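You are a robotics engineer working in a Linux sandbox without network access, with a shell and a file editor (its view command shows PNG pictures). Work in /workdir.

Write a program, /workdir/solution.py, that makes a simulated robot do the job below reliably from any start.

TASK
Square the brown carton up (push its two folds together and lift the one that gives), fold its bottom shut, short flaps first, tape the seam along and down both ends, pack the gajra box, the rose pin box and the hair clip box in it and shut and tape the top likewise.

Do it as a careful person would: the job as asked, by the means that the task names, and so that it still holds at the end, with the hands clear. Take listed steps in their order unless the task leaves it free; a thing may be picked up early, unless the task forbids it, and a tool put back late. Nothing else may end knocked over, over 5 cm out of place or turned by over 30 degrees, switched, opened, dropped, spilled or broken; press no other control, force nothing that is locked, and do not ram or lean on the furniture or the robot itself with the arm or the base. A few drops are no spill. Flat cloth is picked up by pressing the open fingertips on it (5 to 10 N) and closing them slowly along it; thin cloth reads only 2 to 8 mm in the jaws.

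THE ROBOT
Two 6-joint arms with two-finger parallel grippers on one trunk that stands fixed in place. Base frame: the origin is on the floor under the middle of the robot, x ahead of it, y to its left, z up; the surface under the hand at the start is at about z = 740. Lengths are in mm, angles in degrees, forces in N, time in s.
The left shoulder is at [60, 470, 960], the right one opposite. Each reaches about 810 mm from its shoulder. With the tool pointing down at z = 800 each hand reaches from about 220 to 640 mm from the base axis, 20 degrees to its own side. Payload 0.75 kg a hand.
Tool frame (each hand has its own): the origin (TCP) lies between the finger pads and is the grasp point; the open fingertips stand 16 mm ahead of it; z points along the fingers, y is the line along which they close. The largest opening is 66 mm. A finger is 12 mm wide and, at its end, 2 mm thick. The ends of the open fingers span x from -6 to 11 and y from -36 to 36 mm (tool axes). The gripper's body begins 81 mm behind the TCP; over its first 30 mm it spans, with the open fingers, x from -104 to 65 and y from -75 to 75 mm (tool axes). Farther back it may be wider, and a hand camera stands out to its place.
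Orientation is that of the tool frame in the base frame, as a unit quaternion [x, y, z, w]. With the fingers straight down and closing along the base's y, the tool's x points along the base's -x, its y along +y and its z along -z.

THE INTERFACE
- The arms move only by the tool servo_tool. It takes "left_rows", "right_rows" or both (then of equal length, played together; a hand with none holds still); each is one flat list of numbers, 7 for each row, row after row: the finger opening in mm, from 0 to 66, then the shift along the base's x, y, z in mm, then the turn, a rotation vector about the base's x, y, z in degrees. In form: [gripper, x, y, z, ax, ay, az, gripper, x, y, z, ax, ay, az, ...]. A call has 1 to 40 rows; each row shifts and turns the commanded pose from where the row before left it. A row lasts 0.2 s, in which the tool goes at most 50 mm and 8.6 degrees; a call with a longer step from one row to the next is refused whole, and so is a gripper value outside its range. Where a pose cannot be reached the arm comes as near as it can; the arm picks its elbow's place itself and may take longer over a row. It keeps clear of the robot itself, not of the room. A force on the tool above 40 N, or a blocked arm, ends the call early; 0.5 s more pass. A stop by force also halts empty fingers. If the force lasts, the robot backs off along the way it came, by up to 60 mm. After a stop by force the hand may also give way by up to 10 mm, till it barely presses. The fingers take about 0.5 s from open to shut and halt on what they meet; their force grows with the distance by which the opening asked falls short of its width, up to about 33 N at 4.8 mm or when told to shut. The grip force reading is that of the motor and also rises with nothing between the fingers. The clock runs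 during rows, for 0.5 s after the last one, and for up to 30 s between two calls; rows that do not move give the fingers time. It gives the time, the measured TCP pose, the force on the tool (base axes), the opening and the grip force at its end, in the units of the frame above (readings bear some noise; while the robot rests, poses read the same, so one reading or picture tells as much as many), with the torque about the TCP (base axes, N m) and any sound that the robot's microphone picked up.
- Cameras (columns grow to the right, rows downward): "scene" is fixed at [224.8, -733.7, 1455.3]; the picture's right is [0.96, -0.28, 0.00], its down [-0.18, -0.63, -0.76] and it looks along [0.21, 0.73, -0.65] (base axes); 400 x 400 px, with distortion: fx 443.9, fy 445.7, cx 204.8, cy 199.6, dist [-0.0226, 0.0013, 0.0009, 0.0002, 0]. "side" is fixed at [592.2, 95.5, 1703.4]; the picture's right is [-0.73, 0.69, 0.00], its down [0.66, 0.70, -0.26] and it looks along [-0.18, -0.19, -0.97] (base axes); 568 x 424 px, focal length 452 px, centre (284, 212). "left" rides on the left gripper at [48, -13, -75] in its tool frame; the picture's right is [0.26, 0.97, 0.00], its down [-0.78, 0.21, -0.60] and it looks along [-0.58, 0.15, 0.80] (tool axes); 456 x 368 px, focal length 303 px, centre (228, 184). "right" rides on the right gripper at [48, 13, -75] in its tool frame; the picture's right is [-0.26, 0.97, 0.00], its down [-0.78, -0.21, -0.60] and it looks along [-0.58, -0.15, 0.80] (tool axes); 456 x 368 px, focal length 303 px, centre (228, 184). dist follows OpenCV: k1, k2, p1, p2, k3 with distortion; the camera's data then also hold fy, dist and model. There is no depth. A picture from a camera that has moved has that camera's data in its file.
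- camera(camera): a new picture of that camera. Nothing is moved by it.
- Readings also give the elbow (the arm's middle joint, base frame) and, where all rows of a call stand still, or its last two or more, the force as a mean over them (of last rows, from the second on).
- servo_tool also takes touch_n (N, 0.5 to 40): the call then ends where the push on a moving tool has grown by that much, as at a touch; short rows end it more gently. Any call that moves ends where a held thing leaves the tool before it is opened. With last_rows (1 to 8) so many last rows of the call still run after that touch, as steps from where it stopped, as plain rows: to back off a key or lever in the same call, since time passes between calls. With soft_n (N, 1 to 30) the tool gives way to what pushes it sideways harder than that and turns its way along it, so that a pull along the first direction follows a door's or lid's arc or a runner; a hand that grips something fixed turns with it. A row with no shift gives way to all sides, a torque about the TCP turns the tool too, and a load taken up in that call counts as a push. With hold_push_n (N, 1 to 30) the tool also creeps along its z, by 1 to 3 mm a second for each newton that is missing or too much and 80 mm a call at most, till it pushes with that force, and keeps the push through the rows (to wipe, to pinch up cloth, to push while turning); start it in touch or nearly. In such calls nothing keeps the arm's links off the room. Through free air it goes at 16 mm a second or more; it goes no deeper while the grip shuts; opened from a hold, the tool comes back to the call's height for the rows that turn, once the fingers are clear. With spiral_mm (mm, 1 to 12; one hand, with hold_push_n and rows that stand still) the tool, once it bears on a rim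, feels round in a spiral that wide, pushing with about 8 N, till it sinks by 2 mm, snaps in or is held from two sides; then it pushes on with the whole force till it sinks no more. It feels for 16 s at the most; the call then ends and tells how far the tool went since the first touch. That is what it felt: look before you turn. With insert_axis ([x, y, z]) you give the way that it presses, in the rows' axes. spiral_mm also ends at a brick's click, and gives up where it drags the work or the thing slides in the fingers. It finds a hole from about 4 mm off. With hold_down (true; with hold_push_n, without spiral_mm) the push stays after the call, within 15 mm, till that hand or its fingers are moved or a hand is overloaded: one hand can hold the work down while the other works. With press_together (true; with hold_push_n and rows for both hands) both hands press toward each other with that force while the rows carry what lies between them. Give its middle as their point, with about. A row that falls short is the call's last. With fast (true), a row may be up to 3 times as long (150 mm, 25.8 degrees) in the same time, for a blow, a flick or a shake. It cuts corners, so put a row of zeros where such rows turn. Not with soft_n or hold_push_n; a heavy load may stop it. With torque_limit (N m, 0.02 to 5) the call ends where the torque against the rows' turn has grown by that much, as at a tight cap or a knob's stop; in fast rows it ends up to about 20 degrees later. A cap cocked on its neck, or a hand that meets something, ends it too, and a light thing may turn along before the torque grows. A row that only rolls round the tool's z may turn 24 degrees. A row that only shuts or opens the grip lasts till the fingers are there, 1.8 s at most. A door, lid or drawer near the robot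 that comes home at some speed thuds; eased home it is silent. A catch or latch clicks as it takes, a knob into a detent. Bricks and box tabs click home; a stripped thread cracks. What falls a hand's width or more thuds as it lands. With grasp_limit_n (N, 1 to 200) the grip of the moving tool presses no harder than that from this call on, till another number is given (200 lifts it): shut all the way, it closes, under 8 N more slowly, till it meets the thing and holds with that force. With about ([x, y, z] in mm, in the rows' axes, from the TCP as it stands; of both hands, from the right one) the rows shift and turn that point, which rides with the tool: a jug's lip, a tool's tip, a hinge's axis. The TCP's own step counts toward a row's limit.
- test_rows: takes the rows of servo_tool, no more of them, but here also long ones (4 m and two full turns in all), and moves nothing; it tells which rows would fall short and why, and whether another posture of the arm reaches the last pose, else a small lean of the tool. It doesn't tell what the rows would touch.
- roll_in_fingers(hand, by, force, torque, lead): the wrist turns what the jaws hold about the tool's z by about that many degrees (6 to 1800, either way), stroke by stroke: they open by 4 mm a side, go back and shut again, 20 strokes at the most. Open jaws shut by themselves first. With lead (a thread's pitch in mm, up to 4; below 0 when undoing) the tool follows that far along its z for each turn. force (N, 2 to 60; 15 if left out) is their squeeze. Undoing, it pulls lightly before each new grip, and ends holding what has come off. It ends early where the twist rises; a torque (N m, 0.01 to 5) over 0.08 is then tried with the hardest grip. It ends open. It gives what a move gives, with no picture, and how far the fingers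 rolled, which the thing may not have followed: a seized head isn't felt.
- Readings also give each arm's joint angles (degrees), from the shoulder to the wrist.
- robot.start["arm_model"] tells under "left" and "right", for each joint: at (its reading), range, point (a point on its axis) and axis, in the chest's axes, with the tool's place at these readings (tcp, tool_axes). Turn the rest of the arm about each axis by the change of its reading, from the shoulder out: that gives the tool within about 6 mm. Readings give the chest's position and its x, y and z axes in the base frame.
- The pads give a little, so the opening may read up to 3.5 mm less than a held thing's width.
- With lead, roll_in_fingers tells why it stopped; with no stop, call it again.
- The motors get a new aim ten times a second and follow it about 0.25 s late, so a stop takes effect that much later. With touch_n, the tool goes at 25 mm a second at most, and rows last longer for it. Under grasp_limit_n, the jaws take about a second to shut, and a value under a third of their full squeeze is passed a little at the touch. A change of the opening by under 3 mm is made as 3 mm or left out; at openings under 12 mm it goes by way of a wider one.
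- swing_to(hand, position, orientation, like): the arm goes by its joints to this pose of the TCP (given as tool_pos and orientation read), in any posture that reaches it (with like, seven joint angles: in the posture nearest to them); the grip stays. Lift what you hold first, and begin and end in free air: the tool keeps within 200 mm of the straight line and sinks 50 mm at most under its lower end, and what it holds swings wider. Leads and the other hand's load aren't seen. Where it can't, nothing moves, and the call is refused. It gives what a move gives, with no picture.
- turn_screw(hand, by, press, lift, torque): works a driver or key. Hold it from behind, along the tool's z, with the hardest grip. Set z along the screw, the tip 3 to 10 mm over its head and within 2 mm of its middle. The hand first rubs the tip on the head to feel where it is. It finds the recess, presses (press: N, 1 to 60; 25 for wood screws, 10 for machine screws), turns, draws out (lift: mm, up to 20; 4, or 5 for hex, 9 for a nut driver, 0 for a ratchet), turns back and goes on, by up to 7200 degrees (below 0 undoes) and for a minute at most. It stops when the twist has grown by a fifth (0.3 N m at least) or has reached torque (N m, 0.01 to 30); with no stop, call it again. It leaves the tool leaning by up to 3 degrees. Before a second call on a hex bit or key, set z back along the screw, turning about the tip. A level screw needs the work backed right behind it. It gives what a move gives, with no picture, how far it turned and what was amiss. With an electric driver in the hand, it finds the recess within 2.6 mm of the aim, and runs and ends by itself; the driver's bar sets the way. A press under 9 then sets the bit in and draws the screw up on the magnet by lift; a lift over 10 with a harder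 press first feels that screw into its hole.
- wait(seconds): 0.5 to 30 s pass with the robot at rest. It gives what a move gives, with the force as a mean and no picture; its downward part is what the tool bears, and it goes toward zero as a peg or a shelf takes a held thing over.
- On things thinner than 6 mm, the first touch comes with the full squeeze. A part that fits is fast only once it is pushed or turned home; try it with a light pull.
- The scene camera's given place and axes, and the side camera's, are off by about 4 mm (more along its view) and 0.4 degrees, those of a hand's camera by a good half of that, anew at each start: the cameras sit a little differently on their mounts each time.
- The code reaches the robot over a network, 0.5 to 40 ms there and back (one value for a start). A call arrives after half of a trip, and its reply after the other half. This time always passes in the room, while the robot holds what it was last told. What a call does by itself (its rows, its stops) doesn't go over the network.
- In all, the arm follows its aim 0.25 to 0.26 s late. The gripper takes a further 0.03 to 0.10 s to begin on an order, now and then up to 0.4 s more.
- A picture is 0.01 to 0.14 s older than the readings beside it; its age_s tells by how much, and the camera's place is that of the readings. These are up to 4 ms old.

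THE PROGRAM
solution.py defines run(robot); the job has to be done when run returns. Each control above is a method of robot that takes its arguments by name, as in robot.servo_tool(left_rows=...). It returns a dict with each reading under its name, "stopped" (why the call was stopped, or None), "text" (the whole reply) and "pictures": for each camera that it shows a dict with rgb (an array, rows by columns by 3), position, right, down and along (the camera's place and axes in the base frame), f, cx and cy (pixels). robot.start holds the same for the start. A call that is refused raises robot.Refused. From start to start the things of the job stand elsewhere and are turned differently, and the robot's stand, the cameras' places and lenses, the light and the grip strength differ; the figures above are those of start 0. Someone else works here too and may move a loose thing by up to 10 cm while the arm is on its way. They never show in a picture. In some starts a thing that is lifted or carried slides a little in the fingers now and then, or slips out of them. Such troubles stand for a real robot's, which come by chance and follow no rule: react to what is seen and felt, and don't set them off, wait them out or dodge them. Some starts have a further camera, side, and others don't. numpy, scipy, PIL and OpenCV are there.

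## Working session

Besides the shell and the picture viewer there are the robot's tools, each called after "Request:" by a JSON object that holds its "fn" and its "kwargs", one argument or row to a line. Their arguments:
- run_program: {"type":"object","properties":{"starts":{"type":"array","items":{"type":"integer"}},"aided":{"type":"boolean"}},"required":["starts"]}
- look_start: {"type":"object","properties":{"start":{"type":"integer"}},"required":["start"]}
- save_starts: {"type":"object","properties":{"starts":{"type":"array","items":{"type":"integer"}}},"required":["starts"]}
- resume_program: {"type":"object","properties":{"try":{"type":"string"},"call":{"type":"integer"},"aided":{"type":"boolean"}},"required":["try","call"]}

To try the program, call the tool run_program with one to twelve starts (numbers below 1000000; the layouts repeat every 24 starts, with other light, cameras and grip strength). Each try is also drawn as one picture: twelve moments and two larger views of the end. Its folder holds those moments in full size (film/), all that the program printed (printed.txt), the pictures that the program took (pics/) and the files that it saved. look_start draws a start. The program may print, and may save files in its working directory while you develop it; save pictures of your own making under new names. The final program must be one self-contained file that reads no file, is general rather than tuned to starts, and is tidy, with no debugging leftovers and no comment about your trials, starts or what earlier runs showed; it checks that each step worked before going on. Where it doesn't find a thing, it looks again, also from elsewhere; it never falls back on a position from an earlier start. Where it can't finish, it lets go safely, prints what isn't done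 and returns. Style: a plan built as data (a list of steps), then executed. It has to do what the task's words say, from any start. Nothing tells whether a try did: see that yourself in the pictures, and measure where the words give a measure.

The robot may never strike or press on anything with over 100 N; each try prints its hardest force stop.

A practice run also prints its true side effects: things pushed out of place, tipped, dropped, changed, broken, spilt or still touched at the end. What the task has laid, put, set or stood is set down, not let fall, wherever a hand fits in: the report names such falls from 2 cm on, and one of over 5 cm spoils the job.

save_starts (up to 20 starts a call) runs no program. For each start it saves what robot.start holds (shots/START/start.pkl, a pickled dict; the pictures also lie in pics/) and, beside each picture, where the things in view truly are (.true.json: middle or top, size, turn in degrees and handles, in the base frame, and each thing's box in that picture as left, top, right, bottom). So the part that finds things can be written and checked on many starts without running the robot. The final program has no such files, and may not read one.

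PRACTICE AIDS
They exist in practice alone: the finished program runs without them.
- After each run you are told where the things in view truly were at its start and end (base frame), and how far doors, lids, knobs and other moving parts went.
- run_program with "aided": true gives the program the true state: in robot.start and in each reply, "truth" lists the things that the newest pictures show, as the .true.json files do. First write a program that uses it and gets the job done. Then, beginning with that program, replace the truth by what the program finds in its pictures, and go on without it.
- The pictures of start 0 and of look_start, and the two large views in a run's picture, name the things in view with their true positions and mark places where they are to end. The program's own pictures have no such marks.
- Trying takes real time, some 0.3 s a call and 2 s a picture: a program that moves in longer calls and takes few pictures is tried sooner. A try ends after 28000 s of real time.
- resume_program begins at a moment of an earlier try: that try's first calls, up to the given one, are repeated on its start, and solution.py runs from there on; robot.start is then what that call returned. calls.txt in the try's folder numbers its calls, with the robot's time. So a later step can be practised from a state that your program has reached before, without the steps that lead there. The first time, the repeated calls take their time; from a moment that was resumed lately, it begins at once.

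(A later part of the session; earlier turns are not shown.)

```bash
cd /workdir && cat src/core.py src/main.py; cat t48.py
```

```text
# ---------------------------------------------------------------- geometry

X, Y, Z = np.eye(3)
HANDS = ("left", "right")
TABLE = 740.0


def vec(*values):
    return np.array(values, float)


def unit(v):
    return np.asarray(v, float) / np.linalg.norm(v)


def at_most(v, length):
    return v * min(1, length / (np.linalg.norm(v) + 1e-9))


def level(v):
    """The horizontal direction of a vector."""
    return unit(vec(v[0], v[1], 0))


def az(degrees):
    """The horizontal direction with this azimuth."""
    return vec(np.cos(np.radians(degrees)), np.sin(np.radians(degrees)), 0)


def azimuth(v):
    return np.degrees(np.arctan2(v[1], v[0]))


def wrap(degrees, period=360):
    return (degrees + period / 2) % period - period / 2


def sin(degrees):
    return np.sin(np.radians(degrees))


def cos(degrees):
    return np.cos(np.radians(degrees))


def rmat(rotation_vector):
    return Rotation.from_rotvec(rotation_vector, degrees=True).as_matrix()


def rvec(R):
    return Rotation.from_matrix(R).as_rotvec(degrees=True)


def rot(axis, degrees):
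    x, y, z = unit(axis)
    K = np.array([[0, -z, y], [z, 0, -x], [-y, x, 0]])
    return np.eye(3) + sin(degrees) * K + (1 - cos(degrees)) * K @ K


def slerp(A, B, t):
    return rmat(rvec(B @ A.T) * t) @ A


def tool(z, y):
    """The tool frame whose fingers point along z and close along y."""
    z = unit(z)
    y = unit(y - z * np.dot(y, z))
    return np.column_stack([np.cross(y, z), y, z])


def leaning(d, tilt):
    """Fingers side by side, tilted from straight down toward the direction d."""
    return tool(unit(d) * sin(tilt) - Z * cos(tilt), np.cross(Z, d))


DOWN = tool(-Z, Y)
HALF_TURN = rot(Z, 180)

# ---------------------------------------------------------------- the arms

SHOULDER = {"left": vec(60, 470, 960), "right": vec(60, -470, 960)}
MIRROR = {"left": -1, "right": 1}
UPPER_ARM, FOREARM, HAND, TIP = vec(60, 0, 300), 300.0, 215.7, 16.0
LENS = {hand: vec(48, 13 * side, -91) for hand, side in MIRROR.items()}  # a hand's camera, from the fingertips
SIGHT = {hand: vec(-0.58, -0.15 * side, 0.8) for hand, side in MIRROR.items()}
FLANGE = np.array([[0, 0, 1], [0, 1, 0], [-1, 0, 0.0]])
STIFFNESS = vec(60, 250, 220, 30, 100, 30)  # N m per radian
FRICTION = vec(0.28, 0.57, 0.49, 0.11, 0.10, 0.27)  # degrees that a moving joint trails
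SAG = vec(0, 1.0, 1.25, 7.0, 5.0, 0)  # degrees per metre of lever


def chain(hand, q):
    """Fingertip place, tool frame, and each joint's place and axis at joint angles q."""
    s = MIRROR[hand]
    waist = rot(Z, s * q[0])
    elbow = SHOULDER[hand] + waist @ rot(Y, q[1]) @ UPPER_ARM
    fore = waist @ rot(Y, q[1] + q[2] - 90) @ rot(X, s * q[3])
    wrist = elbow + fore[:, 0] * FOREARM
    R = fore @ rot(Y, q[4]) @ rot(X, s * q[5]) @ FLANGE
    places = np.array([SHOULDER[hand], SHOULDER[hand], elbow, wrist, wrist, wrist])
    axes = np.array([s * Z, waist[:, 1], waist[:, 1], s * fore[:, 0], fore[:, 1], s * R[:, 2]])
    return wrist + R[:, 2] * HAND, R, places, axes


def joints(hand, tip, R, near=None):
    """Joint angles for a fingertip pose, with the wrist bent down or else as near as may be to other angles.
    Beyond the reach they are those of the stretched arm."""
    s = MIRROR[hand]
    w = tip - R[:, 2] * HAND - SHOULDER[hand]
    upper = np.linalg.norm(UPPER_ARM)
    d = min(np.linalg.norm(w), upper + FOREARM - 1)
    at_shoulder = np.degrees(np.arccos((upper**2 + d**2 - FOREARM**2) / (2 * upper * d)))
    at_elbow = np.degrees(np.arccos((upper**2 + FOREARM**2 - d**2) / (2 * upper * FOREARM)))
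    crank = np.degrees(np.arctan2(UPPER_ARM[0], UPPER_ARM[2]))
    q2 = 90 - np.degrees(np.arctan2(w[2], np.hypot(w[0], w[1]))) - at_shoulder - crank
    q3 = 180 - at_elbow + crank
    M = (rot(Z, azimuth(w)) @ rot(Y, q2 + q3 - 90)).T @ R @ FLANGE.T
    q4, q6 = np.degrees(np.arctan2([M[1, 0], M[0, 1]], [-M[2, 0], M[0, 2]]))
    q = vec(s * azimuth(w), q2, q3, s * q4, np.degrees(np.arccos(np.clip(M[0, 0], -1, 1))), s * q6)
    if near is None:
        return q
    both = [near + wrap(p - near) for p in (q, q * vec(1, 1, 1, 1, -1, 1) + vec(0, 0, 0, 180, 0, 180))]
    return min(both, key=lambda p: np.abs(p - near).sum())


def densely(ways):
    """The waypoints, with more in between."""
    yield ways[0]
    for a, b in zip(ways, ways[1:]):
        count = 1 + int(max(np.linalg.norm(b.tip - a.tip) / 30, np.linalg.norm(rvec(b.R @ a.R.T)) / 15))
        yield from (a.toward(b, (i + 1) / count) for i in range(count))


def margin(hand, ways, near=None):
    """How far, roughly in degrees, a path stays from the arm's limits (below 0: beyond them)."""
    least = np.inf
    for way in densely(ways):
        q = near = joints(hand, way.tip, way.R, near)
        reach = np.linalg.norm(way.tip - way.R[:, 2] * HAND - SHOULDER[hand])
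        least = min(least, (597 - reach) / 2, 68 - q[1], 150 - q[2], 168 - abs(q[3]),
                    116 - q[4], q[4] + 98, abs(q[4]) - 12, 171 - abs(q[5]))
    return least


def give(hand, q, push):
    """Degrees by which the joints yield to the arm's weight and to the hand's push."""
    tip, R, places, axes = chain(hand, q)

    def lever(point, force):
        return np.sum(np.cross(point - places, force) * axes, axis=1) / 1000

    elbow, wrist = places[2], places[3]
    weight = (lever(wrist + R[:, 2] * 80, -Z) + lever((elbow + wrist) / 2, -Z) * vec(0, 1, 1, 0, 0, 0)
              + lever(elbow, -Z) * vec(0, 1.5, 0, 0, 0, 0))
    return SAG * weight - np.degrees(lever(tip, push) / STIFFNESS)


class Way:
    """A waypoint: fingertip place, tool frame, opening (None keeps it) and the hand's push."""

    def __init__(self, tip, R, grip=None, push=(0, 0, 0)):
        self.tip, self.R, self.grip, self.push = np.asarray(tip, float), R, grip, np.asarray(push, float)

    def shifted(self, by, grip=None, push=(0, 0, 0)):
        return Way(self.tip + by, self.R, grip, push)

    def toward(self, end, share):
        return Way(self.tip + (end.tip - self.tip) * share, slerp(self.R, end.R, share),
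                   self.grip if end.grip is None else end.grip, self.push + (end.push - self.push) * share)


class Trouble(Exception):
    """A step did not work."""


class Rig:
    """Moves the fingertips along waypoints, making up for the joints' zero errors, sag and friction."""

    def __init__(self, robot):
        self.robot = robot
        self.reading = robot.start
        self.sent, self.goal, self.q, self.aim, self.slack = {}, {}, {}, {}, {}
        self.zero = {hand: np.zeros(6) for hand in HANDS}
        self.relaxed, self.heard, self.stop = set(), "", ""
        for hand in HANDS:
            self.restart(hand, 66.0)
            self.sent[hand] = (vec(*self.reading[hand + "_tool_pos"]) + Z * 8, DOWN)

    def note(self, reply):
        self.reading = reply
        self.heard += reply.get("heard", "")
        return reply

    def rips(self):
        """How often the tape has been heard to unroll without parting in between."""
        return max(part.count("rip") for part in self.heard.split("snap"))

    def read_angles(self, hand):
        R = Rotation.from_quat(self.reading[hand + "_orientation"]).as_matrix()
        rough = np.delete(vec(*self.reading[hand + "_joint angles"]), 2)
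        return joints(hand, vec(*self.reading[hand + "_tool_pos"]) + R[:, 2] * TIP, R, rough)

    def angles(self, hand):
        return self.read_angles(hand) + self.zero[hand]

    def pose(self, hand):
        return chain(hand, self.angles(hand))[:2]

    def set_zero(self, hand, zero):
        self.q[hand], self.zero[hand] = self.q[hand] + zero - self.zero[hand], zero
        self.goal[hand] = Way(*chain(hand, self.q[hand])[:2], self.goal[hand].grip)

    def force(self, hand):
        return vec(*self.reading.get(hand + "_mean force", self.reading[hand + "_ft_force"]))

    def lag(self, hand):
        return self.pose(hand)[0] - self.goal[hand].tip

    def width(self, hand):
        return self.reading[hand + "_grip_width"]

    def squeeze(self, hand):
        return max(self.reading[hand + "_finger_force"], 1)

    def restart(self, hand, grip, push=(0, 0, 0)):
        """Reckons a hand's command from its measured pose."""
        goal = self.goal[hand] = Way(*self.pose(hand), grip, push)
        q = self.q[hand] = self.angles(hand)
        self.aim[hand], self.slack[hand] = q - self.zero[hand] - give(hand, q, goal.push), np.zeros(6)
        self.sent[hand] = self.command(hand, goal)

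    def halt(self, *moved):
        """A stop ends both hands' push. Those that did not move are sent to their goals again with the next move."""
        goals, self.relaxed = dict(self.goal), set(HANDS)
        for hand in HANDS:
            self.restart(hand, goals[hand].grip)
        self.goal.update({hand: goals[hand] for hand in HANDS if hand not in moved})

    def fall_short(self):
        """Takes back the commands that an arm could not follow. Returns whether they missed by only a little."""
        worst, self.q = 0, {hand: self.angles(hand) for hand in HANDS}
        for hand, mm, turn in re.findall(r"(\w+) hand out of reach.*short by (\S+) mm and (\S+)", self.reading["text"]):
            (p, R), goal = self.sent[hand], self.goal[hand]
            self.restart(hand, goal.grip, goal.push)
            shift, twist = self.sent[hand][0] - p, rvec(self.sent[hand][1] @ R.T)
            self.sent[hand] = (p + at_most(shift, float(mm)), rmat(at_most(twist, float(turn))) @ R)
            worst = max(worst, float(mm) + 2 * float(turn))
        return worst < 16

    def lost_grip(self, widths):
        """Whether fingers that were shut on something of these widths now close further."""
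        self.note(self.robot.wait(seconds=1.5))
        return any(self.goal[hand].grip == 0 and width > 1 and self.width(hand) < max(0.6 * width, width - 9, 1)
                   for hand, width in widths.items())

    def command(self, hand, way):
        """The TCP pose to ask for so that the hand gets to this waypoint."""
        q = self.q[hand] = joints(hand, way.tip, way.R, self.q[hand])
        aim = q - self.zero[hand] - give(hand, q, way.push)
        self.slack[hand] = np.clip(self.slack[hand] + (aim - self.aim[hand]) / 0.4, -1, 1)
        self.aim[hand] = aim
        tip, R = chain(hand, aim + FRICTION * self.slack[hand] * (abs(q[4]) > 8))[:2]
        return tip - R[:, 2] * TIP, R

    def subdivide(self, paths, step, turn):
        """The hands' waypoints side by side, in steps of a row's length."""
        plan, starts = [], self.goal
        for i in range(max(map(len, paths.values()))):
            ends = {hand: path[min(i, len(path) - 1)] for hand, path in paths.items()}
            count = 1 + int(max(max(np.linalg.norm(end.tip - starts[hand].tip) / step,
                                    np.linalg.norm(rvec(end.R @ starts[hand].R.T)) / turn)
                                for hand, end in ends.items()) - 1e-6)
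            plan += [{hand: starts[hand].toward(end, (j + 1) / count) for hand, end in ends.items()}
                     for j in range(count)]
            starts = plan[-1]
        return plan

    def play(self, plan, options):
        """Plays as much of a plan as fits in one call. Returns the rest of it."""
        rows, trail = {hand: [] for hand in (*self.relaxed, *plan[0])}, []
        while plan and len(trail) < 35:
            self.goal.update(plan[0])
            plan, ends = plan[1:], {hand: self.command(hand, self.goal[hand]) for hand in rows}
            steps = {hand: (p - self.sent[hand][0], rvec(R @ self.sent[hand][1].T)) for hand, (p, R) in ends.items()}
            parts = 1 + int((np.linalg.norm(list(steps.values()), axis=2) / (48, 8.3)).max())
            for _ in range(parts):
                for hand, (shift, turn) in steps.items():
                    rows[hand] += np.r_[self.goal[hand].grip, shift / parts, turn / parts].tolist()
                    self.sent[hand] = (self.sent[hand][0] + shift / parts, rmat(turn / parts) @ self.sent[hand][1])
                trail.append((plan, dict(self.goal), dict(self.sent)))
        reply = self.note(self.robot.servo_tool(**{hand + "_rows": rows[hand] for hand in rows}, **options))
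        self.stop = reply["stopped"] or "".join(str(reply[key]) for key in reply if "out of reach" in key)
        row = re.search(r"row (\d+)", self.stop)
        plan, self.goal, self.sent = trail[:int(row[1]) if row else None][-1]
        self.relaxed = set()
        return plan

    def move(self, step=30, turn=6, rest=0, free=0, options=None, **paths):
        """Plays each hand's waypoints, together. A free move also corrects that share of what the model missed.
        Returns whether it ran to its end. It goes on where a row fell a little short or a grip only gave a little."""
        plan = self.subdivide({hand: path if isinstance(path, list) else [path] for hand, path in paths.items()},
                              step, turn)
        plan += plan[-1:] * rest
        while plan:
            widths = {hand: self.width(hand) for hand in paths}
            plan = self.play(plan, options or {})
            if self.reading["stopped"]:
                if "left the tool" not in self.stop or self.lost_grip(widths):
                    self.halt(*paths)
                    return False
                self.halt()
            elif self.stop and not self.fall_short():
                return False
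        for hand in paths if free and not self.stop else ():
            (tip, R), goal, (p, S) = self.pose(hand), self.goal[hand], self.sent[hand]
            miss = tip - R[:, 2] * TIP - goal.tip + goal.R[:, 2] * TIP
            self.sent[hand] = (p + miss * free, S @ slerp(np.eye(3), goal.R.T @ R, free))
        return True

    def swing(self, hand, q, push=(0, 0, 0)):
        """Goes by the joints to a posture; unlike a move, this can pass the straight wrist."""
        self.q[hand], goal = q, Way(*chain(hand, q)[:2], self.goal[hand].grip, push)
        p, R = self.command(hand, goal)
        self.note(self.robot.swing_to(hand=hand, position=p.tolist(), like=np.insert(self.aim[hand], 2, 0).tolist(),
                                      orientation=Rotation.from_matrix(R).as_quat().tolist()))
        self.sent[hand], self.goal[hand] = (p, R), goal
        if self.reading["stopped"]:
            self.halt(hand)
            raise Trouble(self.reading["stopped"].split(";")[0])

    def shift(self, hand, by, grip=None, **how):
        return self.move(**{hand: self.goal[hand].shifted(by, grip)}, **how)

    def grip(self, hand, opening, rest=3):
        goal = self.goal[hand]
        return self.move(**{hand: goal.shifted(0, opening, goal.push)}, rest=rest)


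# ---------------------------------------------------------------- the plan

# Each stage is a list of steps. After trouble its stage begins again; steps that are done already do nothing.
SEALING = [(Job.fetch_gun,), (Job.fold_short_flap, "near"), (Job.fold_short_flap, "far"), (Job.raise_flap,),
           (Job.shut_long_flaps,), (Job.tack_seam,), (Job.tape_seam,), (Job.end_taping,), (Job.check_tape,)]
PLAN = [
    ("find the things", [(Job.survey,), (Job.calibrate,)]),
    ("square the carton up", [(Job.find_stance,), (Job.clear_table,), (Job.slide_flat,), (Job.squeeze_open,),
                              (Job.stand_up,), (Job.bend_square,)]),
    ("shut and tape the bottom", SEALING),
    ("turn the carton over", [(Job.push_aside,), (Job.turn_over,)]),
    ("make room for the hand", [(Job.open_flap,)]),
    ("pack the gajra box", [(Job.hand_over, "gajra box"), (Job.pack, "gajra box", -1)]),
    ("pack the hair clip box", [(Job.hand_over, "hair clip box"), (Job.pack, "hair clip box", 1)]),
    ("pack the rose pin box", [(Job.hand_over, "rose pin box"), (Job.pack, "rose pin box", 0)]),
    ("shut and tape the top", SEALING),
]
ATTEMPTS = 12


def execute(job, name, steps):
    """Returns whether the stage got done."""
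    for attempt in range(ATTEMPTS):
        job.attempt = attempt
        try:
            for action, *arguments in steps:
                action(job, *arguments)
            return True
        except (Trouble, job.rig.robot.Refused) as trouble:
            print(f"Trying to {name}: {trouble}.")
            job.let_go()
    return False


def run(robot):
    job = Job(robot)
    for done, (name, steps) in enumerate(PLAN):
        if not execute(job, name, steps):
            print("Not done: " + "; ".join(name for name, _ in PLAN[done:]) + ".")
            return
    print("The carton is packed and taped shut.")
import re,sys,glob
for d in sorted(glob.glob(f'runs/{sys.argv[1]}_*')):
    if sys.argv[2:] and d.split('start')[1] not in sys.argv[2:]: continue
    out=[]
    for l in open(d+'/trace.txt'):
        w=l.split()
        if w[1].startswith(('press','sweep')):
            m=re.search(r'R\[.*? g(\d+).*roller\[(.*?)\] lean(-?\d+).*in\[.*?\](.*)',l)
            if not m: out.append('?'); continue
            a,s,h=[float(x) for x in m[2].split()]
            if not out: out=[f"{d[-2:]}/{w[0]} {'near' if a>0 else 'far '} s{s:.0f}"]
            out.append(f"{abs(a):.0f},{h:.0f},g{m[1]}"+m[4].strip().replace('rip','R').replace('snap','S').replace(', ',''))
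        elif out: print(' '.join(out)); out=[]
```

```bash
cd /workdir && cat src/dev.py; cat t53.py; python3 t53.py 128 78 81 82 69 | cut -c1-260 | head -80
```

```text
import pickle, builtins, traceback, time, json
np.set_printoptions(precision=0,suppress=True,linewidth=200)
_LOG=open('log.txt','a')
def print(*a,**k): builtins.print(*a,file=_LOG,flush=True,**k)
TRUTH={}; SHOTS=[]; SNAPS=[]; OPT=globals().get('OPT',{})
class Spy:
    def __init__(s,robot): s.r=robot; s.start=robot.start; s.Refused=robot.Refused; s.last=robot.start; s.n=OPT.get('call',0); s.take(robot.start)
    def take(s,r):
        for t in r.get('truth',[]): TRUTH[t['name']]=t; t['n']=s.n
        if 'left_tool_pos' in r: s.last=r
        for k in r:
            if 'out of reach' in k: print('   SHORT',k[:5],r[k][:130])
        if r.get('heard') and (OPT.get('verbose') or set(r['heard'].split(', '))-{'rip','snap'}): print('   HEARD',r['heard'].replace(', ',' '))
        if r.get('stopped'): print('   STOPPED',r['stopped'][:110])
        return r
    def __getattr__(s,name):
        if name.startswith('__'): raise AttributeError(name)
        def f(**kw):
            s.n+=1; r=s.take(getattr(s.r,name)(**kw))
            if name=='camera': SHOTS.append((s.n,kw['camera'],{k:v for k,v in s.last.items() if k not in('text','pictures','arm_model','truth')},dict(TRUTH)))
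            return r
        return f
def true_carton(like):
    T=TRUTH
    if 'brown carton left wall' not in T or 'brown carton back wall' not in T: return None
    L,B=T['brown carton left wall'],T['brown carton back wall']; e=vec(*B['centre'])-vec(*B['pivot']); k=vec(*L['axis']); a=L['now']
    pl=vec(*L['pivot']); pb=vec(*B['pivot']); e=unit(e); c=2*vec(*L['centre'])-pl; s=unit(vec(*L['centre'])-pl)
    F=T.get('brown carton'); m=(vec(*F['centre'])+vec(*B['centre']))/2 if F and F.get('n')==B.get('n') else vec(*B['centre'])+(vec(*L['centre'])-pl)*np.sign((vec(*L['centre'])-pb)@(vec(*L['centre'])-pl))
    yaw=like.yaw+wrap(azimuth(e)-like.yaw,180); out=replace(like,x=m[0],y=m[1],yaw=yaw,shear=a if like.stance!='upright' else 180-a); out.z=m[2]; out.tilt=np.degrees(np.arccos(abs(k[2])))
    if like.stance!='lying':
        for n in('front','back','left','right'):
            f=T.get(f"brown carton {n} {'top' if like.stance=='upright' else 'bottom'} flap")
            if f: d=vec(*f['pivot'])-m; setattr(out,SIDES[int(round((azimuth(d)-yaw)/90))%4],f['now'])
    return out
def cs(c): return f"{c.x:.0f},{c.y:.0f},{c.yaw:.0f} sh{c.shear:.0f}"+(f" f{c.near:.0f},{c.right:.0f},{c.far:.0f},{c.left:.0f}" if c.stance!='lying' else '')
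def truegun(R):
    from scipy.optimize import least_squares
    g=TRUTH['red tape gun']; cc=vec(*g['centre']); d=cc-vec(*g['handles'][0]); G0=R@HALF_TURN@DOWN
    G=rmat(least_squares(lambda w:np.r_[rmat(w)@G0@vec(93.7,17.8,0)-d,(np.degrees(np.arccos((rmat(w)@G0)[2,2]))-g['tilt'])*1.5,.3*w@G0[:,0]],vec(0,0,0)).x)@G0
    return cc+G@vec(141.5,-50.5,0),G,G0
def status(job):
    rig=job.rig; o=f"[{rig.reading['time_s']:.0f}|{rig.robot.n}]"
    for h in HANDS:
        p,R=rig.pose(h)
        if h in job.rests and np.linalg.norm(p-job.rests[h].tip)<30: continue
        if h not in OPT.get('hands',HANDS): continue
        o+=f" {h[0].upper()}{p.round().astype(int)} e{(p-rig.goal[h].tip).round().astype(int)} F{rig.force(h).round().astype(int)} g{rig.width(h):.1f}"+(f" lag{lag:.0f}" if (lag:=np.linalg.norm(rig.sent[h][0]-p+R[:,2]*TIP))>25 else '')
    c=job.carton and true_carton(job.carton)
    if c: o+=' T '+cs(c)+(f' tilt{c.tilt:.0f}' if 1.5<c.tilt<88.5 else '')
    g=TRUTH.get('red tape gun')
    if g and g['tilt']>25 and job.carton:
        r,G,G0=truegun(rig.pose('right')[1]); r=r-c.at(z=c.top()); t=az(c.yaw)
        o+=f" roller{vec(r@t,r@az(c.yaw-90),r[2])} lean{np.degrees(np.arctan2(-G[:,0]@t,-G[2,0])):.0f} sw{np.degrees(np.arcsin(G[:,0]@np.cross(t,Z))):.0f} tw{np.degrees(np.arcsin(G[:,2]@t)):.0f} rel{rvec(G.T@G0)} in{(rig.pose('right')[0]-truegun(rig.pose('right')[1])[0])@G}"
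    return o.replace('[ ','[').replace('  ',' ').replace('  ',' ')
def wrap_method(cls,name,after):
    f=getattr(cls,name)
    def g(s,*a,**k):
        r=f(s,*a,**k); after(s,r,*a,**k); return r
    setattr(cls,name,g)
def _fc(s,r,*a,**k):
    c=true_carton(r)
    if c and (OPT.get('all') or r.apart(c)>8 or abs(r.shear-c.shear)>6 or max(abs(r.left-c.left),abs(r.right-c.right))>15): print(f"  carton {cs(r)} err {r.x-c.x:.0f},{r.y-c.y:.0f},{r.yaw-c.yaw:.0f} T {cs(c)}")
def _th(name,r,tag):
    t=TRUTH.get(name)
    if t and r and not OPT.get('all') and np.hypot(r.x-t['centre'][0],r.y-t['centre'][1])+abs(wrap(r.yaw-t['yaw'],180))<7: return
    if t and r: print(f"  {tag} {name[:5]} {r.x:.0f},{r.y:.0f},{r.yaw:.0f} err {r.x-t['centre'][0]:.0f},{r.y-t['centre'][1]:.0f},{wrap(r.yaw-t['yaw'],180):.0f}")
    else: print(' ',tag,name,r and (round(r.x),round(r.y),round(r.yaw)))
wrap_method(Job,'find_carton',_fc)
wrap_method(Job,'find_flaps',_fc)
wrap_method(Job,'find_stance',lambda s,r:_fc(s,s.carton))
def _hm(s,thing):
    match=Match(s.views(),thing,100); share,area=match.share(thing); d=match.climb(thing,8,2,pull=2).apart(thing)
    if share<.6 or d>8: print(f'  moved? {type(thing).__name__} share {share:.2f} area {area:.0f} d {d:.0f}')
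    return area>1200 and (share<0.3 or d>15)
Eyes.has_moved=_hm
wrap_method(Job,'find_box',lambda s,r,n,*a:_th(n,r,'box'))
wrap_method(Job,'find_gun',lambda s,r,*a:_th('red tape gun',r,'gun'))
wrap_method(Eyes,'close_look',lambda s,r,h,t:_th(getattr(t,'name','red tape gun'),r,'close '+h))
def _cal(s,r):
    print(f"  table {s.front:.0f},{s.edge:.0f} leaflet {s.leaflet.x:.0f},{s.leaflet.y:.0f} carton {cs(s.carton)} T {cs(true_carton(s.carton)) if true_carton(s.carton) else ''}",*[np.array2string(v,precision=1) for v in [*s.rig.zero.values()]])
wrap_method(Job,'take_stock',lambda s,r,v:_cal(s,r))
JOB=[]; NT=[]; STEP=[0]
for _n in('roll_top','roll_wall'): wrap_method(Job,_n,lambda s,r,*a,n=_n:print(' ',n,*[round(x) for x in a],'rips',r,s.rig.heard.replace('rip','R').replace('snap','S').replace(', ',''),f'g{s.rig.width("right"):.0f}'))
def _pic(s,r,*p,**k):
    if OPT.get('wp') and len(p)==2 and p[0][:2]==(136,36): [s.rig.robot.camera(camera=c) for c in s.eyes.fixed]
wrap_method(Job,'roll',_pic)
_sa=Eyes.sight_along
def _sight(s,c):
    f=_sa(s,c)
    def g(n):
        r=f(n); print('  nose',r and f'{r.aside:.0f},{r.z-n.z:.0f} sw{r.swing:.0f}',status(JOB[0]).split(' T ')[-1]); return r
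    return g
Eyes.sight_along=_sight
_TR=open('trace.txt','w')
def _mv(s,r,**k):
    import sys
    f=sys._getframe(2); names=[]
    while f and len(names)<2:
        if f.f_code.co_name not in('g','f','must','_checked','shift','<lambda>','execute'): names.append(f.f_code.co_name)
        f=f.f_back
    builtins.print(STEP[-1],'<'.join(names),status(JOB[0]),s.reading.get('heard',''),s.stop[:60],file=_TR,flush=True)
    if (OPT.get('verbose') or STEP[-1] in OPT.get('vs',())) and not k.get('free'):
        if OPT.get('verbose',0)>1: s.robot.camera(camera=OPT.get('cam','side'))
        print('  ',status(JOB[0]))
wrap_method(Rig,'move',_mv)
_move=Rig.move
def _checked(s,**kw):
    for h in HANDS:
        if h in kw and not kw.get('free'):
            ws=kw[h] if isinstance(kw[h],list) else [kw[h]]; mg=margin(h,[s.goal[h]]+ws,s.q[h])
            if mg<0: print('   margin',h,ws[-1].tip.round(),s.q[h].round(),'->',joints(h,ws[-1].tip,ws[-1].R,s.q[h]).round(),round(mg))
    return _move(s,**kw)
Rig.move=_checked
_st=View.stripe; STR={}
def _stripe(v,p,a):
    r=_st(v,p,a)
    if r is not None: k=tuple(p.round()); STR[k]=max(STR.get(k,0),r)
    return r
View.stripe=_stripe
_ct=Job.check_tape
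def check_tape(s):
    STR.clear(); s.gaps+=list(s.carton.tape())*3*OPT.get('once',0)
    try: _ct(s)
    finally: print('  stripes',*[[int(100*STR.get(tuple(p.round()),-.01)) for p in ps] for ps in s.carton.tape().values()])
SEALING[-1]=(check_tape,)
def flat(o):
    if isinstance(o,(Job,Rig,Eyes,Way,Block,Thing)): return ('@',type(o).__name__,{k:flat(v) for k,v in o.__dict__.items() if k not in('robot','reading','first') and not(k=='rig' and isinstance(o,Eyes))})
    if isinstance(o,dict): return {k:flat(v) for k,v in o.items()}
    if isinstance(o,(list,tuple)): return [flat(v) for v in o]
    return o
def unflat(o):
    if isinstance(o,tuple) and len(o)==3 and isinstance(o[0],str) and o[0]=='@':
        x=object.__new__(globals()[o[1]]); x.__dict__.update({k:unflat(v) for k,v in o[2].items()}); return x
    if isinstance(o,dict): return {k:unflat(v) for k,v in o.items()}
    if isinstance(o,list): return [unflat(v) for v in o]
    return o
def upgrade(job):
    e=job.eyes
    if 'doubt' in e.__dict__:
        e.brown={k:v['carton'] for k,v in e.__dict__.pop('doubt').items()}; e.decoys=np.zeros((0,4,3))
        if job.leaflet: e.set_decoys([],job.leaflet.faces(),[quad(vec(job.front+x,job.edge-y,TABLE),X*50,Y*50) for x,y in product(range(50,600,100),(860,960,1060))])
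def run(robot):
    import zlib
    if OPT.get('states'): OPT.update(OPT['states'][min(OPT['states'],key=lambda t:abs(t-robot.start['time_s']))])
    spy=Spy(robot); job=Job(spy); first=OPT.get('first',0); t0=time.time()
    if 'state' in OPT:
        st,T=pickle.loads(zlib.decompress(OPT['state'])); old=unflat(st); TRUTH.update(T)
        for k in('rig','eyes'): getattr(job,k).__dict__.update(old.__dict__.pop(k).__dict__)
        job.__dict__.update(old.__dict__); upgrade(job)
    JOB.append(job); i=-1; LAST=OPT.get('last',first+OPT.get('n',99)-1)
    class Done(Exception): pass
    def snap(i): SNAPS.append((i,spy.last['time_s'],spy.n,zlib.compress(pickle.dumps((flat(job),TRUTH)))))
    skip=[first]
    def logged(i,action):
        def f(job,*a):
            if i<skip[0]: return
            skip[0]=0; snap(i); STEP.append(i)
            if i>LAST: raise Done
            print(f'== {i} {action.__name__} {" ".join(str(x)[:5] for x in a)} {status(job)}')
            try: action(job,*a)
            except (Trouble,spy.Refused) as e:
                tb=traceback.extract_tb(e.__traceback__); print('!! TROUBLE',[f'{t.name}:{t.lineno}' for t in tb][1:][-4:])
                spy.camera(camera=job.eyes.fixed[-1]); print('  ',status(job))
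                NT.append(i)
                if OPT.get('plain') or len(NT)>=OPT.get('cap',4) or NT.count(i)>=OPT.get('cap1',3): raise RuntimeError(str(e))
                raise
        return f
    try:
        for name,steps in PLAN:
            mine=[]
            for action,*a in steps: i+=1; mine.append((logged(i,action),*a))
            if not execute(job,name,mine): print('!! GAVE UP',name); break
        else: snap(i+1); print('== END',status(job))
    except Done: print('== PAUSE',status(job))
    except Exception as e:
        tb=traceback.extract_tb(e.__traceback__); print('!! FAILED',repr(e),[f'{t.name}:{t.lineno}' for t in tb][-5:])
        for c in job.eyes.fixed: spy.camera(camera=c)
        print(status(job))
    print(f'real {time.time()-t0:.0f}s')
    pickle.dump((SNAPS,SHOTS),open('data.pkl','wb'))
import re,sys,glob
# lateral s / pivot rel[1] / pry width at first and last contact of each stroke
for d in sorted(glob.glob(f'runs/{sys.argv[1]}_*')):
    if sys.argv[2:] and d.split('start')[1] not in sys.argv[2:]: continue
    out=[];cur=[];kind=None;step=None
    def flush():
        if cur: a,b=cur[0],cur[-1]; out.append(f"{kind}[s{a[0]:.0f}>{b[0]:.0f} p{a[1]:.0f}>{b[1]:.0f} g{a[2]:.1f}+{b[2]-a[2]:.1f} {''.join(c[3] for c in cur)}]")
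        cur.clear()
    for l in open(d+'/trace.txt'):
        w=l.split()
        m=re.search(r'R\[.*? g([\d.]+).*roller\[(.*?)\] lean.*rel\[(.*?)\] in\[.*?\](.*)',l)
        if w[0]!=step and w[0] in('13','31'): flush(); out.append(f"\n{d.split('start')[1]}/{w[0]}")
        step=w[0]
        if not m or w[0] not in('13','14','31','32'): continue
        a,s,h=[float(x) for x in m[2].split()]
        k=('near' if a>0 else 'far') if w[1].startswith('press') else 'top' if w[1].endswith('_top') and h<16 else None
        if k!=kind: flush(); kind=k
        if k: cur.append((s,float(m[3].split()[1]),float(m[1]),''.join(x[0].upper() for x in re.findall('rip|snap',m[4]))))
    flush(); print(' '.join(out)[1:900])
69/13 top[s2>-5 p-5>-3 g21.9+1.7 RRRRR] far[s2>-5 p-8>-6 g21.9+2.8 RR] top[s-10>-13 p-4>-4 g21.8+0.0 ] far[s5>0 p-6>-4 g21.8+2.7 RR] top[s-36>-38 p-2>-3 g21.8+0.0 ] far[s8>-13 p-3>3 g21.8+2.0 R] 
69/13 top[s5>-2 p-0>1 g21.9+0.0 RR] far[s-1>-3 p0>1 g21.8+1.5 RR] top[s-12>-12 p2>2 g21.8+0.0 ] far[s6>-2 p2>3 g21.8+1.7 RR] top[s-35>-36 p4>4 g21.8+0.0 ] far[s14>4 p4>6 g21.8+3.5 RR] 
69/13 top[s3>-3 p-1>1 g21.9+0.0 RR] far[s-3>-7 p-0>1 g21.9+3.1 RR] top[s-14>-16 p3>2 g21.8+0.0 ] far[s2>-11 p2>5 g21.8+3.4 RR] top[s-42>-46 p6>6 g21.8+0.0 ] far[s3>-8 p5>9 g21.8+3.4 RR] 
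69/13 top[s1>-5 p3>4 g21.9+0.2 RR] far[s-1>-6 p2>3 g21.9+2.6 RR] top[s-11>-11 p5>4 g21.8+0.0 ] far[s4>-2 p4>5 g21.8+3.4 RR] top[s-37>-38 p7>6 g21.8+0.0 ] far[s9>5 p6>7 g21.8+4.0 RR]
78/13 top[s-0>-5 p-8>-7 g21.8+0.2 RRRRR] far[s10>7 p-8>-8 g21.8+0.2 RRR] far[s9>9 p-8>-8 g22.0+0.0 R] top[s4>-4 p-7>-7 g21.8+0.0 RRRRRRRRRR] near[s-3>-21 p-7>0 g21.8+2.4 RR] top[s13>10 p-9>-8 g21.8+0.0 SRR] near[s13>10 p-8>-6 g21.8+1.0 RRR] 
78/31 top[s5>-6 p-14>-12 g21.8+0.2 RRRRR] far[s1>-2 p-14>-13 g21.8+1.7 RRR] far[s-0>-3 p-13>-13 g21.8+0.7 R] top[s-2>2 p-12>-12 g21.8+0.0 RRRRRRRRRR] near[s7>3 p-12>-12 g21.8+3.4 RRSRR] top[s36>37 p-18>-20 g22.2+-0.2 S] near[s19>16 p-20>-20 g22.0+2.5 RRR]
81/13 top[s3>-2 p-2>-1 g21.8+0.2 RRRRR] far[s3>-3 p-2>-1 g21.8+0.4 RRR] far[s-2>-6 p-1>-0 g22.0+0.0 R] top[s3>2 p-0>-0 g21.8+0.0 RRRRRRRRRR] near[s9>-19 p-1>9 g21.8+1.1 RRR] 
81/31 top[s4>-3 p-0>0 g21.8+0.2 RRRRR] far[s-5>-4 p-0>-0 g22.0+2.0 RRR] far[s-5>-5 p-0>-0 g21.8+0.4 R] top[s-1>8 p1>-0 g21.8+0.0 RRRRRRRRRRR] near[s12>4 p-0>-1 g21.8+3.9 RRSRR] top[s41>43 p-6>-8 g22.0+0.0 ] near[s25>14 p-8>-8 g22.0+4.0 RRSRR] top[s73>74 p-11>-
82/13 top[s1>-2 p-14>-12 g22.0+0.0 RRRRR] far[s6>9 p-13>-14 g22.0+0.0 RRR] far[s4>5 p-13>-14 g22.0+0.0 R] top[s7>1 p-13>-12 g22.0+0.0 RRRRRRRRRRR] near[s16>-1 p-15>-10 g22.0+1.8 RR] top[s21>21 p-14>-14 g22.0+0.0 ] near[s0>-6 p-14>-12 g22.0+0.7 RRR] 
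82/31 top[s-2>-5 p-12>-12 g22.0+0.0 RRRRR] far[s3>-1 p-12>-12 g22.0+1.8 RRR] far[s-2>1 p-12>-12 g22.0+0.0 R] top[s1>2 p-11>-11 g22.0+0.0 RRRRRRRRRRR] near[s6>-8 p-11>-8 g22.0+2.8 RRR]
```

```bash
cd /workdir && grep -E "^(14|32) press" runs/128_start78/trace.txt | cut -c1-250 | awk 'NR%4==1' | head -40; grep -n -E "def seam_spot|def fold_spot|def pack_spot" -A8 src/job.py | head -50
```

```text
14 press<roll_wall [535|223] L[387 20 911] e[-1 -2 6] F[0 -1 30] g50.0 lag36 R[613 -96 1021] e[6 -4 -6] F[7 2 -7] g21.8 lag51 T 366,-25,161 sh90 f90,90,90,90 roller[-123. 10. -11.] lean-37 sw6 tw-3 rel[0. -8. 0.] in[-181. 34. -20.]  
14 press<roll_wall [539|227] L[387 20 911] e[-1 -2 6] F[0 0 31] g50.0 lag37 R[603 -91 1025] e[3 -1 -4] F[8 0 -4] g21.8 lag69 T 366,-25,161 sh90 f90,90,90,90 roller[-117. 8. -13.] lean-34 sw6 tw-4 rel[1. -8. -1.] in[-182. 34. -21.] rip 
14 press<roll_wall [544|231] L[387 20 911] e[-1 -2 6] F[1 -1 31] g50.0 lag37 R[597 -89 1001] e[-2 3 5] F[6 -2 -3] g22.0 lag63 T 366,-25,161 sh90 f90,90,90,90 roller[-115. 7. -39.] lean-33 sw6 tw-5 rel[1. -8. -1.] in[-181. 34. -21.] rip 
14 press<roll_wall [584|253] L[387 20 911] e[-1 -1 6] F[0 -1 30] g50.0 lag36 R[104 86 974] e[6 -4 -3] F[-1 3 -7] g21.8 lag47 T 366,-26,161 sh90 f90,90,90,90 roller[116. -3. -15.] lean73 sw2 tw-2 rel[1. -7. -1.] in[-185. 34. -26.]  
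14 press<roll_wall [588|257] L[387 20 911] e[-1 -1 6] F[0 0 30] g50.0 lag36 R[111 87 965] e[4 -5 2] F[-6 0 -2] g22.5 T 366,-26,161 sh90 f90,90,90,90 roller[117. -7. -34.] lean70 sw-1 tw1 rel[-1. -4. 4.] in[-184. 33. -26.]  
14 press<roll_wall [593|261] L[387 20 911] e[-1 -1 6] F[0 0 30] g50.0 lag36 R[114 86 941] e[8 -4 4] F[-7 3 -4] g23.5 T 366,-26,161 sh90 f90,90,90,90 roller[117. -14. -61.] lean68 sw-3 tw4 rel[-3. -2. 8.] in[-184. 32. -25.]  
14 press<roll_wall [618|273] L[387 20 911] e[-1 -1 6] F[0 0 30] g50.0 lag36 R[110 97 981] e[2 -3 -1] F[-4 4 -6] g21.8 lag39 T 366,-27,161 sh90 f90,90,90,90 roller[117. 17. -12.] lean72 sw3 tw-4 rel[0. -8. -0.] in[-183. 34. -26.]  
14 press<roll_wall [622|277] L[387 20 911] e[-1 -1 6] F[0 0 30] g50.0 lag36 R[114 96 970] e[6 -4 3] F[-6 2 -2] g22.5 T 366,-27,161 sh90 f90,90,90,90 roller[117. 10. -30.] lean70 sw0 tw-0 rel[-1. -6. 4.] in[-184. 34. -26.]  
32 press<roll_wall [1303|566] L[394 34 842] e[0 3 1] F[3 -1 24] g50.0 lag27 R[571 -91 981] e[-2 2 -3] F[6 1 -6] g21.8 lag49 T 376,-18,162 sh90 f90,90,90,90 roller[-114. -2. -13.] lean-20 sw10 tw1 rel[ 1. -13. 1.] in[-180. 34. -23.]  
32 press<roll_wall [1307|570] L[394 34 842] e[0 3 1] F[2 -1 24] g50.0 lag27 R[567 -89 982] e[-5 6 5] F[4 -1 -2] g22.5 lag54 T 376,-18,162 sh90 f90,90,90,90 roller[-117. -1. -17.] lean-18 sw11 tw1 rel[ 1. -13. -4.] in[-181. 34. -23.]  
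32 press<roll_wall [1316|576] L[394 34 842] e[0 3 1] F[2 0 25] g50.0 lag27 R[582 -95 977] e[1 0 -5] F[5 1 -6] g21.8 lag45 T 376,-18,162 sh90 f90,90,90,90 roller[-125. -0. -20.] lean-20 sw10 tw3 rel[-0. -13. -0.] in[-183. 34. -22.]  
32 press<roll_wall [1320|580] L[394 34 842] e[0 3 1] F[2 -1 24] g50.0 lag27 R[567 -89 981] e[-5 7 -2] F[8 0 -5] g22.5 lag56 T 376,-18,162 sh90 f90,90,90,90 roller[-115. -3. -19.] lean-18 sw10 tw1 rel[ 0. -13. -3.] in[-184. 34. -23.] rip 
32 press<roll_wall [1354|600] L[394 34 842] e[0 3 0] F[2 -1 24] g50.0 lag27 R[176 113 948] e[8 -4 -2] F[-5 -2 -3] g24.2 lag30 T 376,-18,162 sh90 f90,90,90,90 roller[117. 3. -30.] lean48 sw-10 tw5 rel[-2. -13. 11.] in[-188. 32. -28.]  
32 press<roll_wall [1358|604] L[394 34 842] e[0 3 0] F[2 -1 24] g50.0 lag27 R[175 115 925] e[8 -1 3] F[-6 4 -2] g25.0 T 376,-18,162 sh90 f90,90,90,90 roller[117. 2. -51.] lean49 sw-11 tw7 rel[-3. -12. 14.] in[-188. 32. -28.] snap, rip 
32 press<roll_wall [1380|615] L[394 34 842] e[0 3 0] F[1 -1 25] g50.0 lag27 R[151 111 960] e[1 1 -3] F[-1 4 -6] g22.0 lag40 T 376,-18,162 sh90 f90,90,90,90 roller[133. 19. -20.] lean49 sw-1 tw-3 rel[-1. -20. 5.] in[-187. 33. -29.]  
32 press<roll_wall [1384|619] L[394 34 842] e[0 3 0] F[2 -1 24] g50.0 lag27 R[165 105 957] e[7 -3 0] F[-6 -2 -2] g23.5 lag29 T 376,-18,162 sh90 f90,90,90,90 roller[116. 16. -20.] lean50 sw-3 tw-0 rel[-3. -20. 10.] in[-187. 33. -29.]  
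32 press<roll_wall [1388|623] L[394 34 842] e[0 3 1] F[2 -1 25] g50.0 lag27 R[163 106 931] e[5 -1 2] F[-8 3 -1] g24.5 T 376,-18,162 sh90 f90,90,90,90 roller[117. 16. -44.] lean51 sw-3 tw1 rel[-4. -20. 13.] in[-186. 32. -28.] rip 
228:    def fold_spot(self, y=-165):
229-        y = min(max(y, self.gun.y + 265), self.edge - 275)
230-        return Carton(min(max(370, self.front + 105), self.leaflet.x - 160), y, FOLD_YAW, "bottom up", 90)
231-
232:    def pack_spot(self):
233-        return replace(self.fold_spot(), y=max(self.gun.y + 190, -235), yaw=SEAM_YAW, stance="upright")
234-
235-    def square_spot(self):
236-        return Carton(self.fold_spot().x + 10, min(-120, self.edge - 260), -90, "bottom up", self.carton.shear + 6)
237-
238:    def seam_spot(self):
239-        x = min(max(376 if self.packed else 350, self.front + 108), self.leaflet.x - 172)
240-        return Carton(x, min(-25, self.edge - 185), SEAM_YAW - max(x - 365, 0) / 8, "bottom up", 90)
241-
242-    def work_area(self):
243-        flat, seam = self.squeeze_spot(), self.seam_spot()
244-        return [self.carton.block(0, 0, TABLE, (360, 250, 50)), flat.block(0, 0, TABLE, (360, 250, 50)),
245-                flat.block(-235, 0, TABLE, (140, 110, 50)), seam.block(0, 0, TABLE, (250, 190, 50))]
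246-
```

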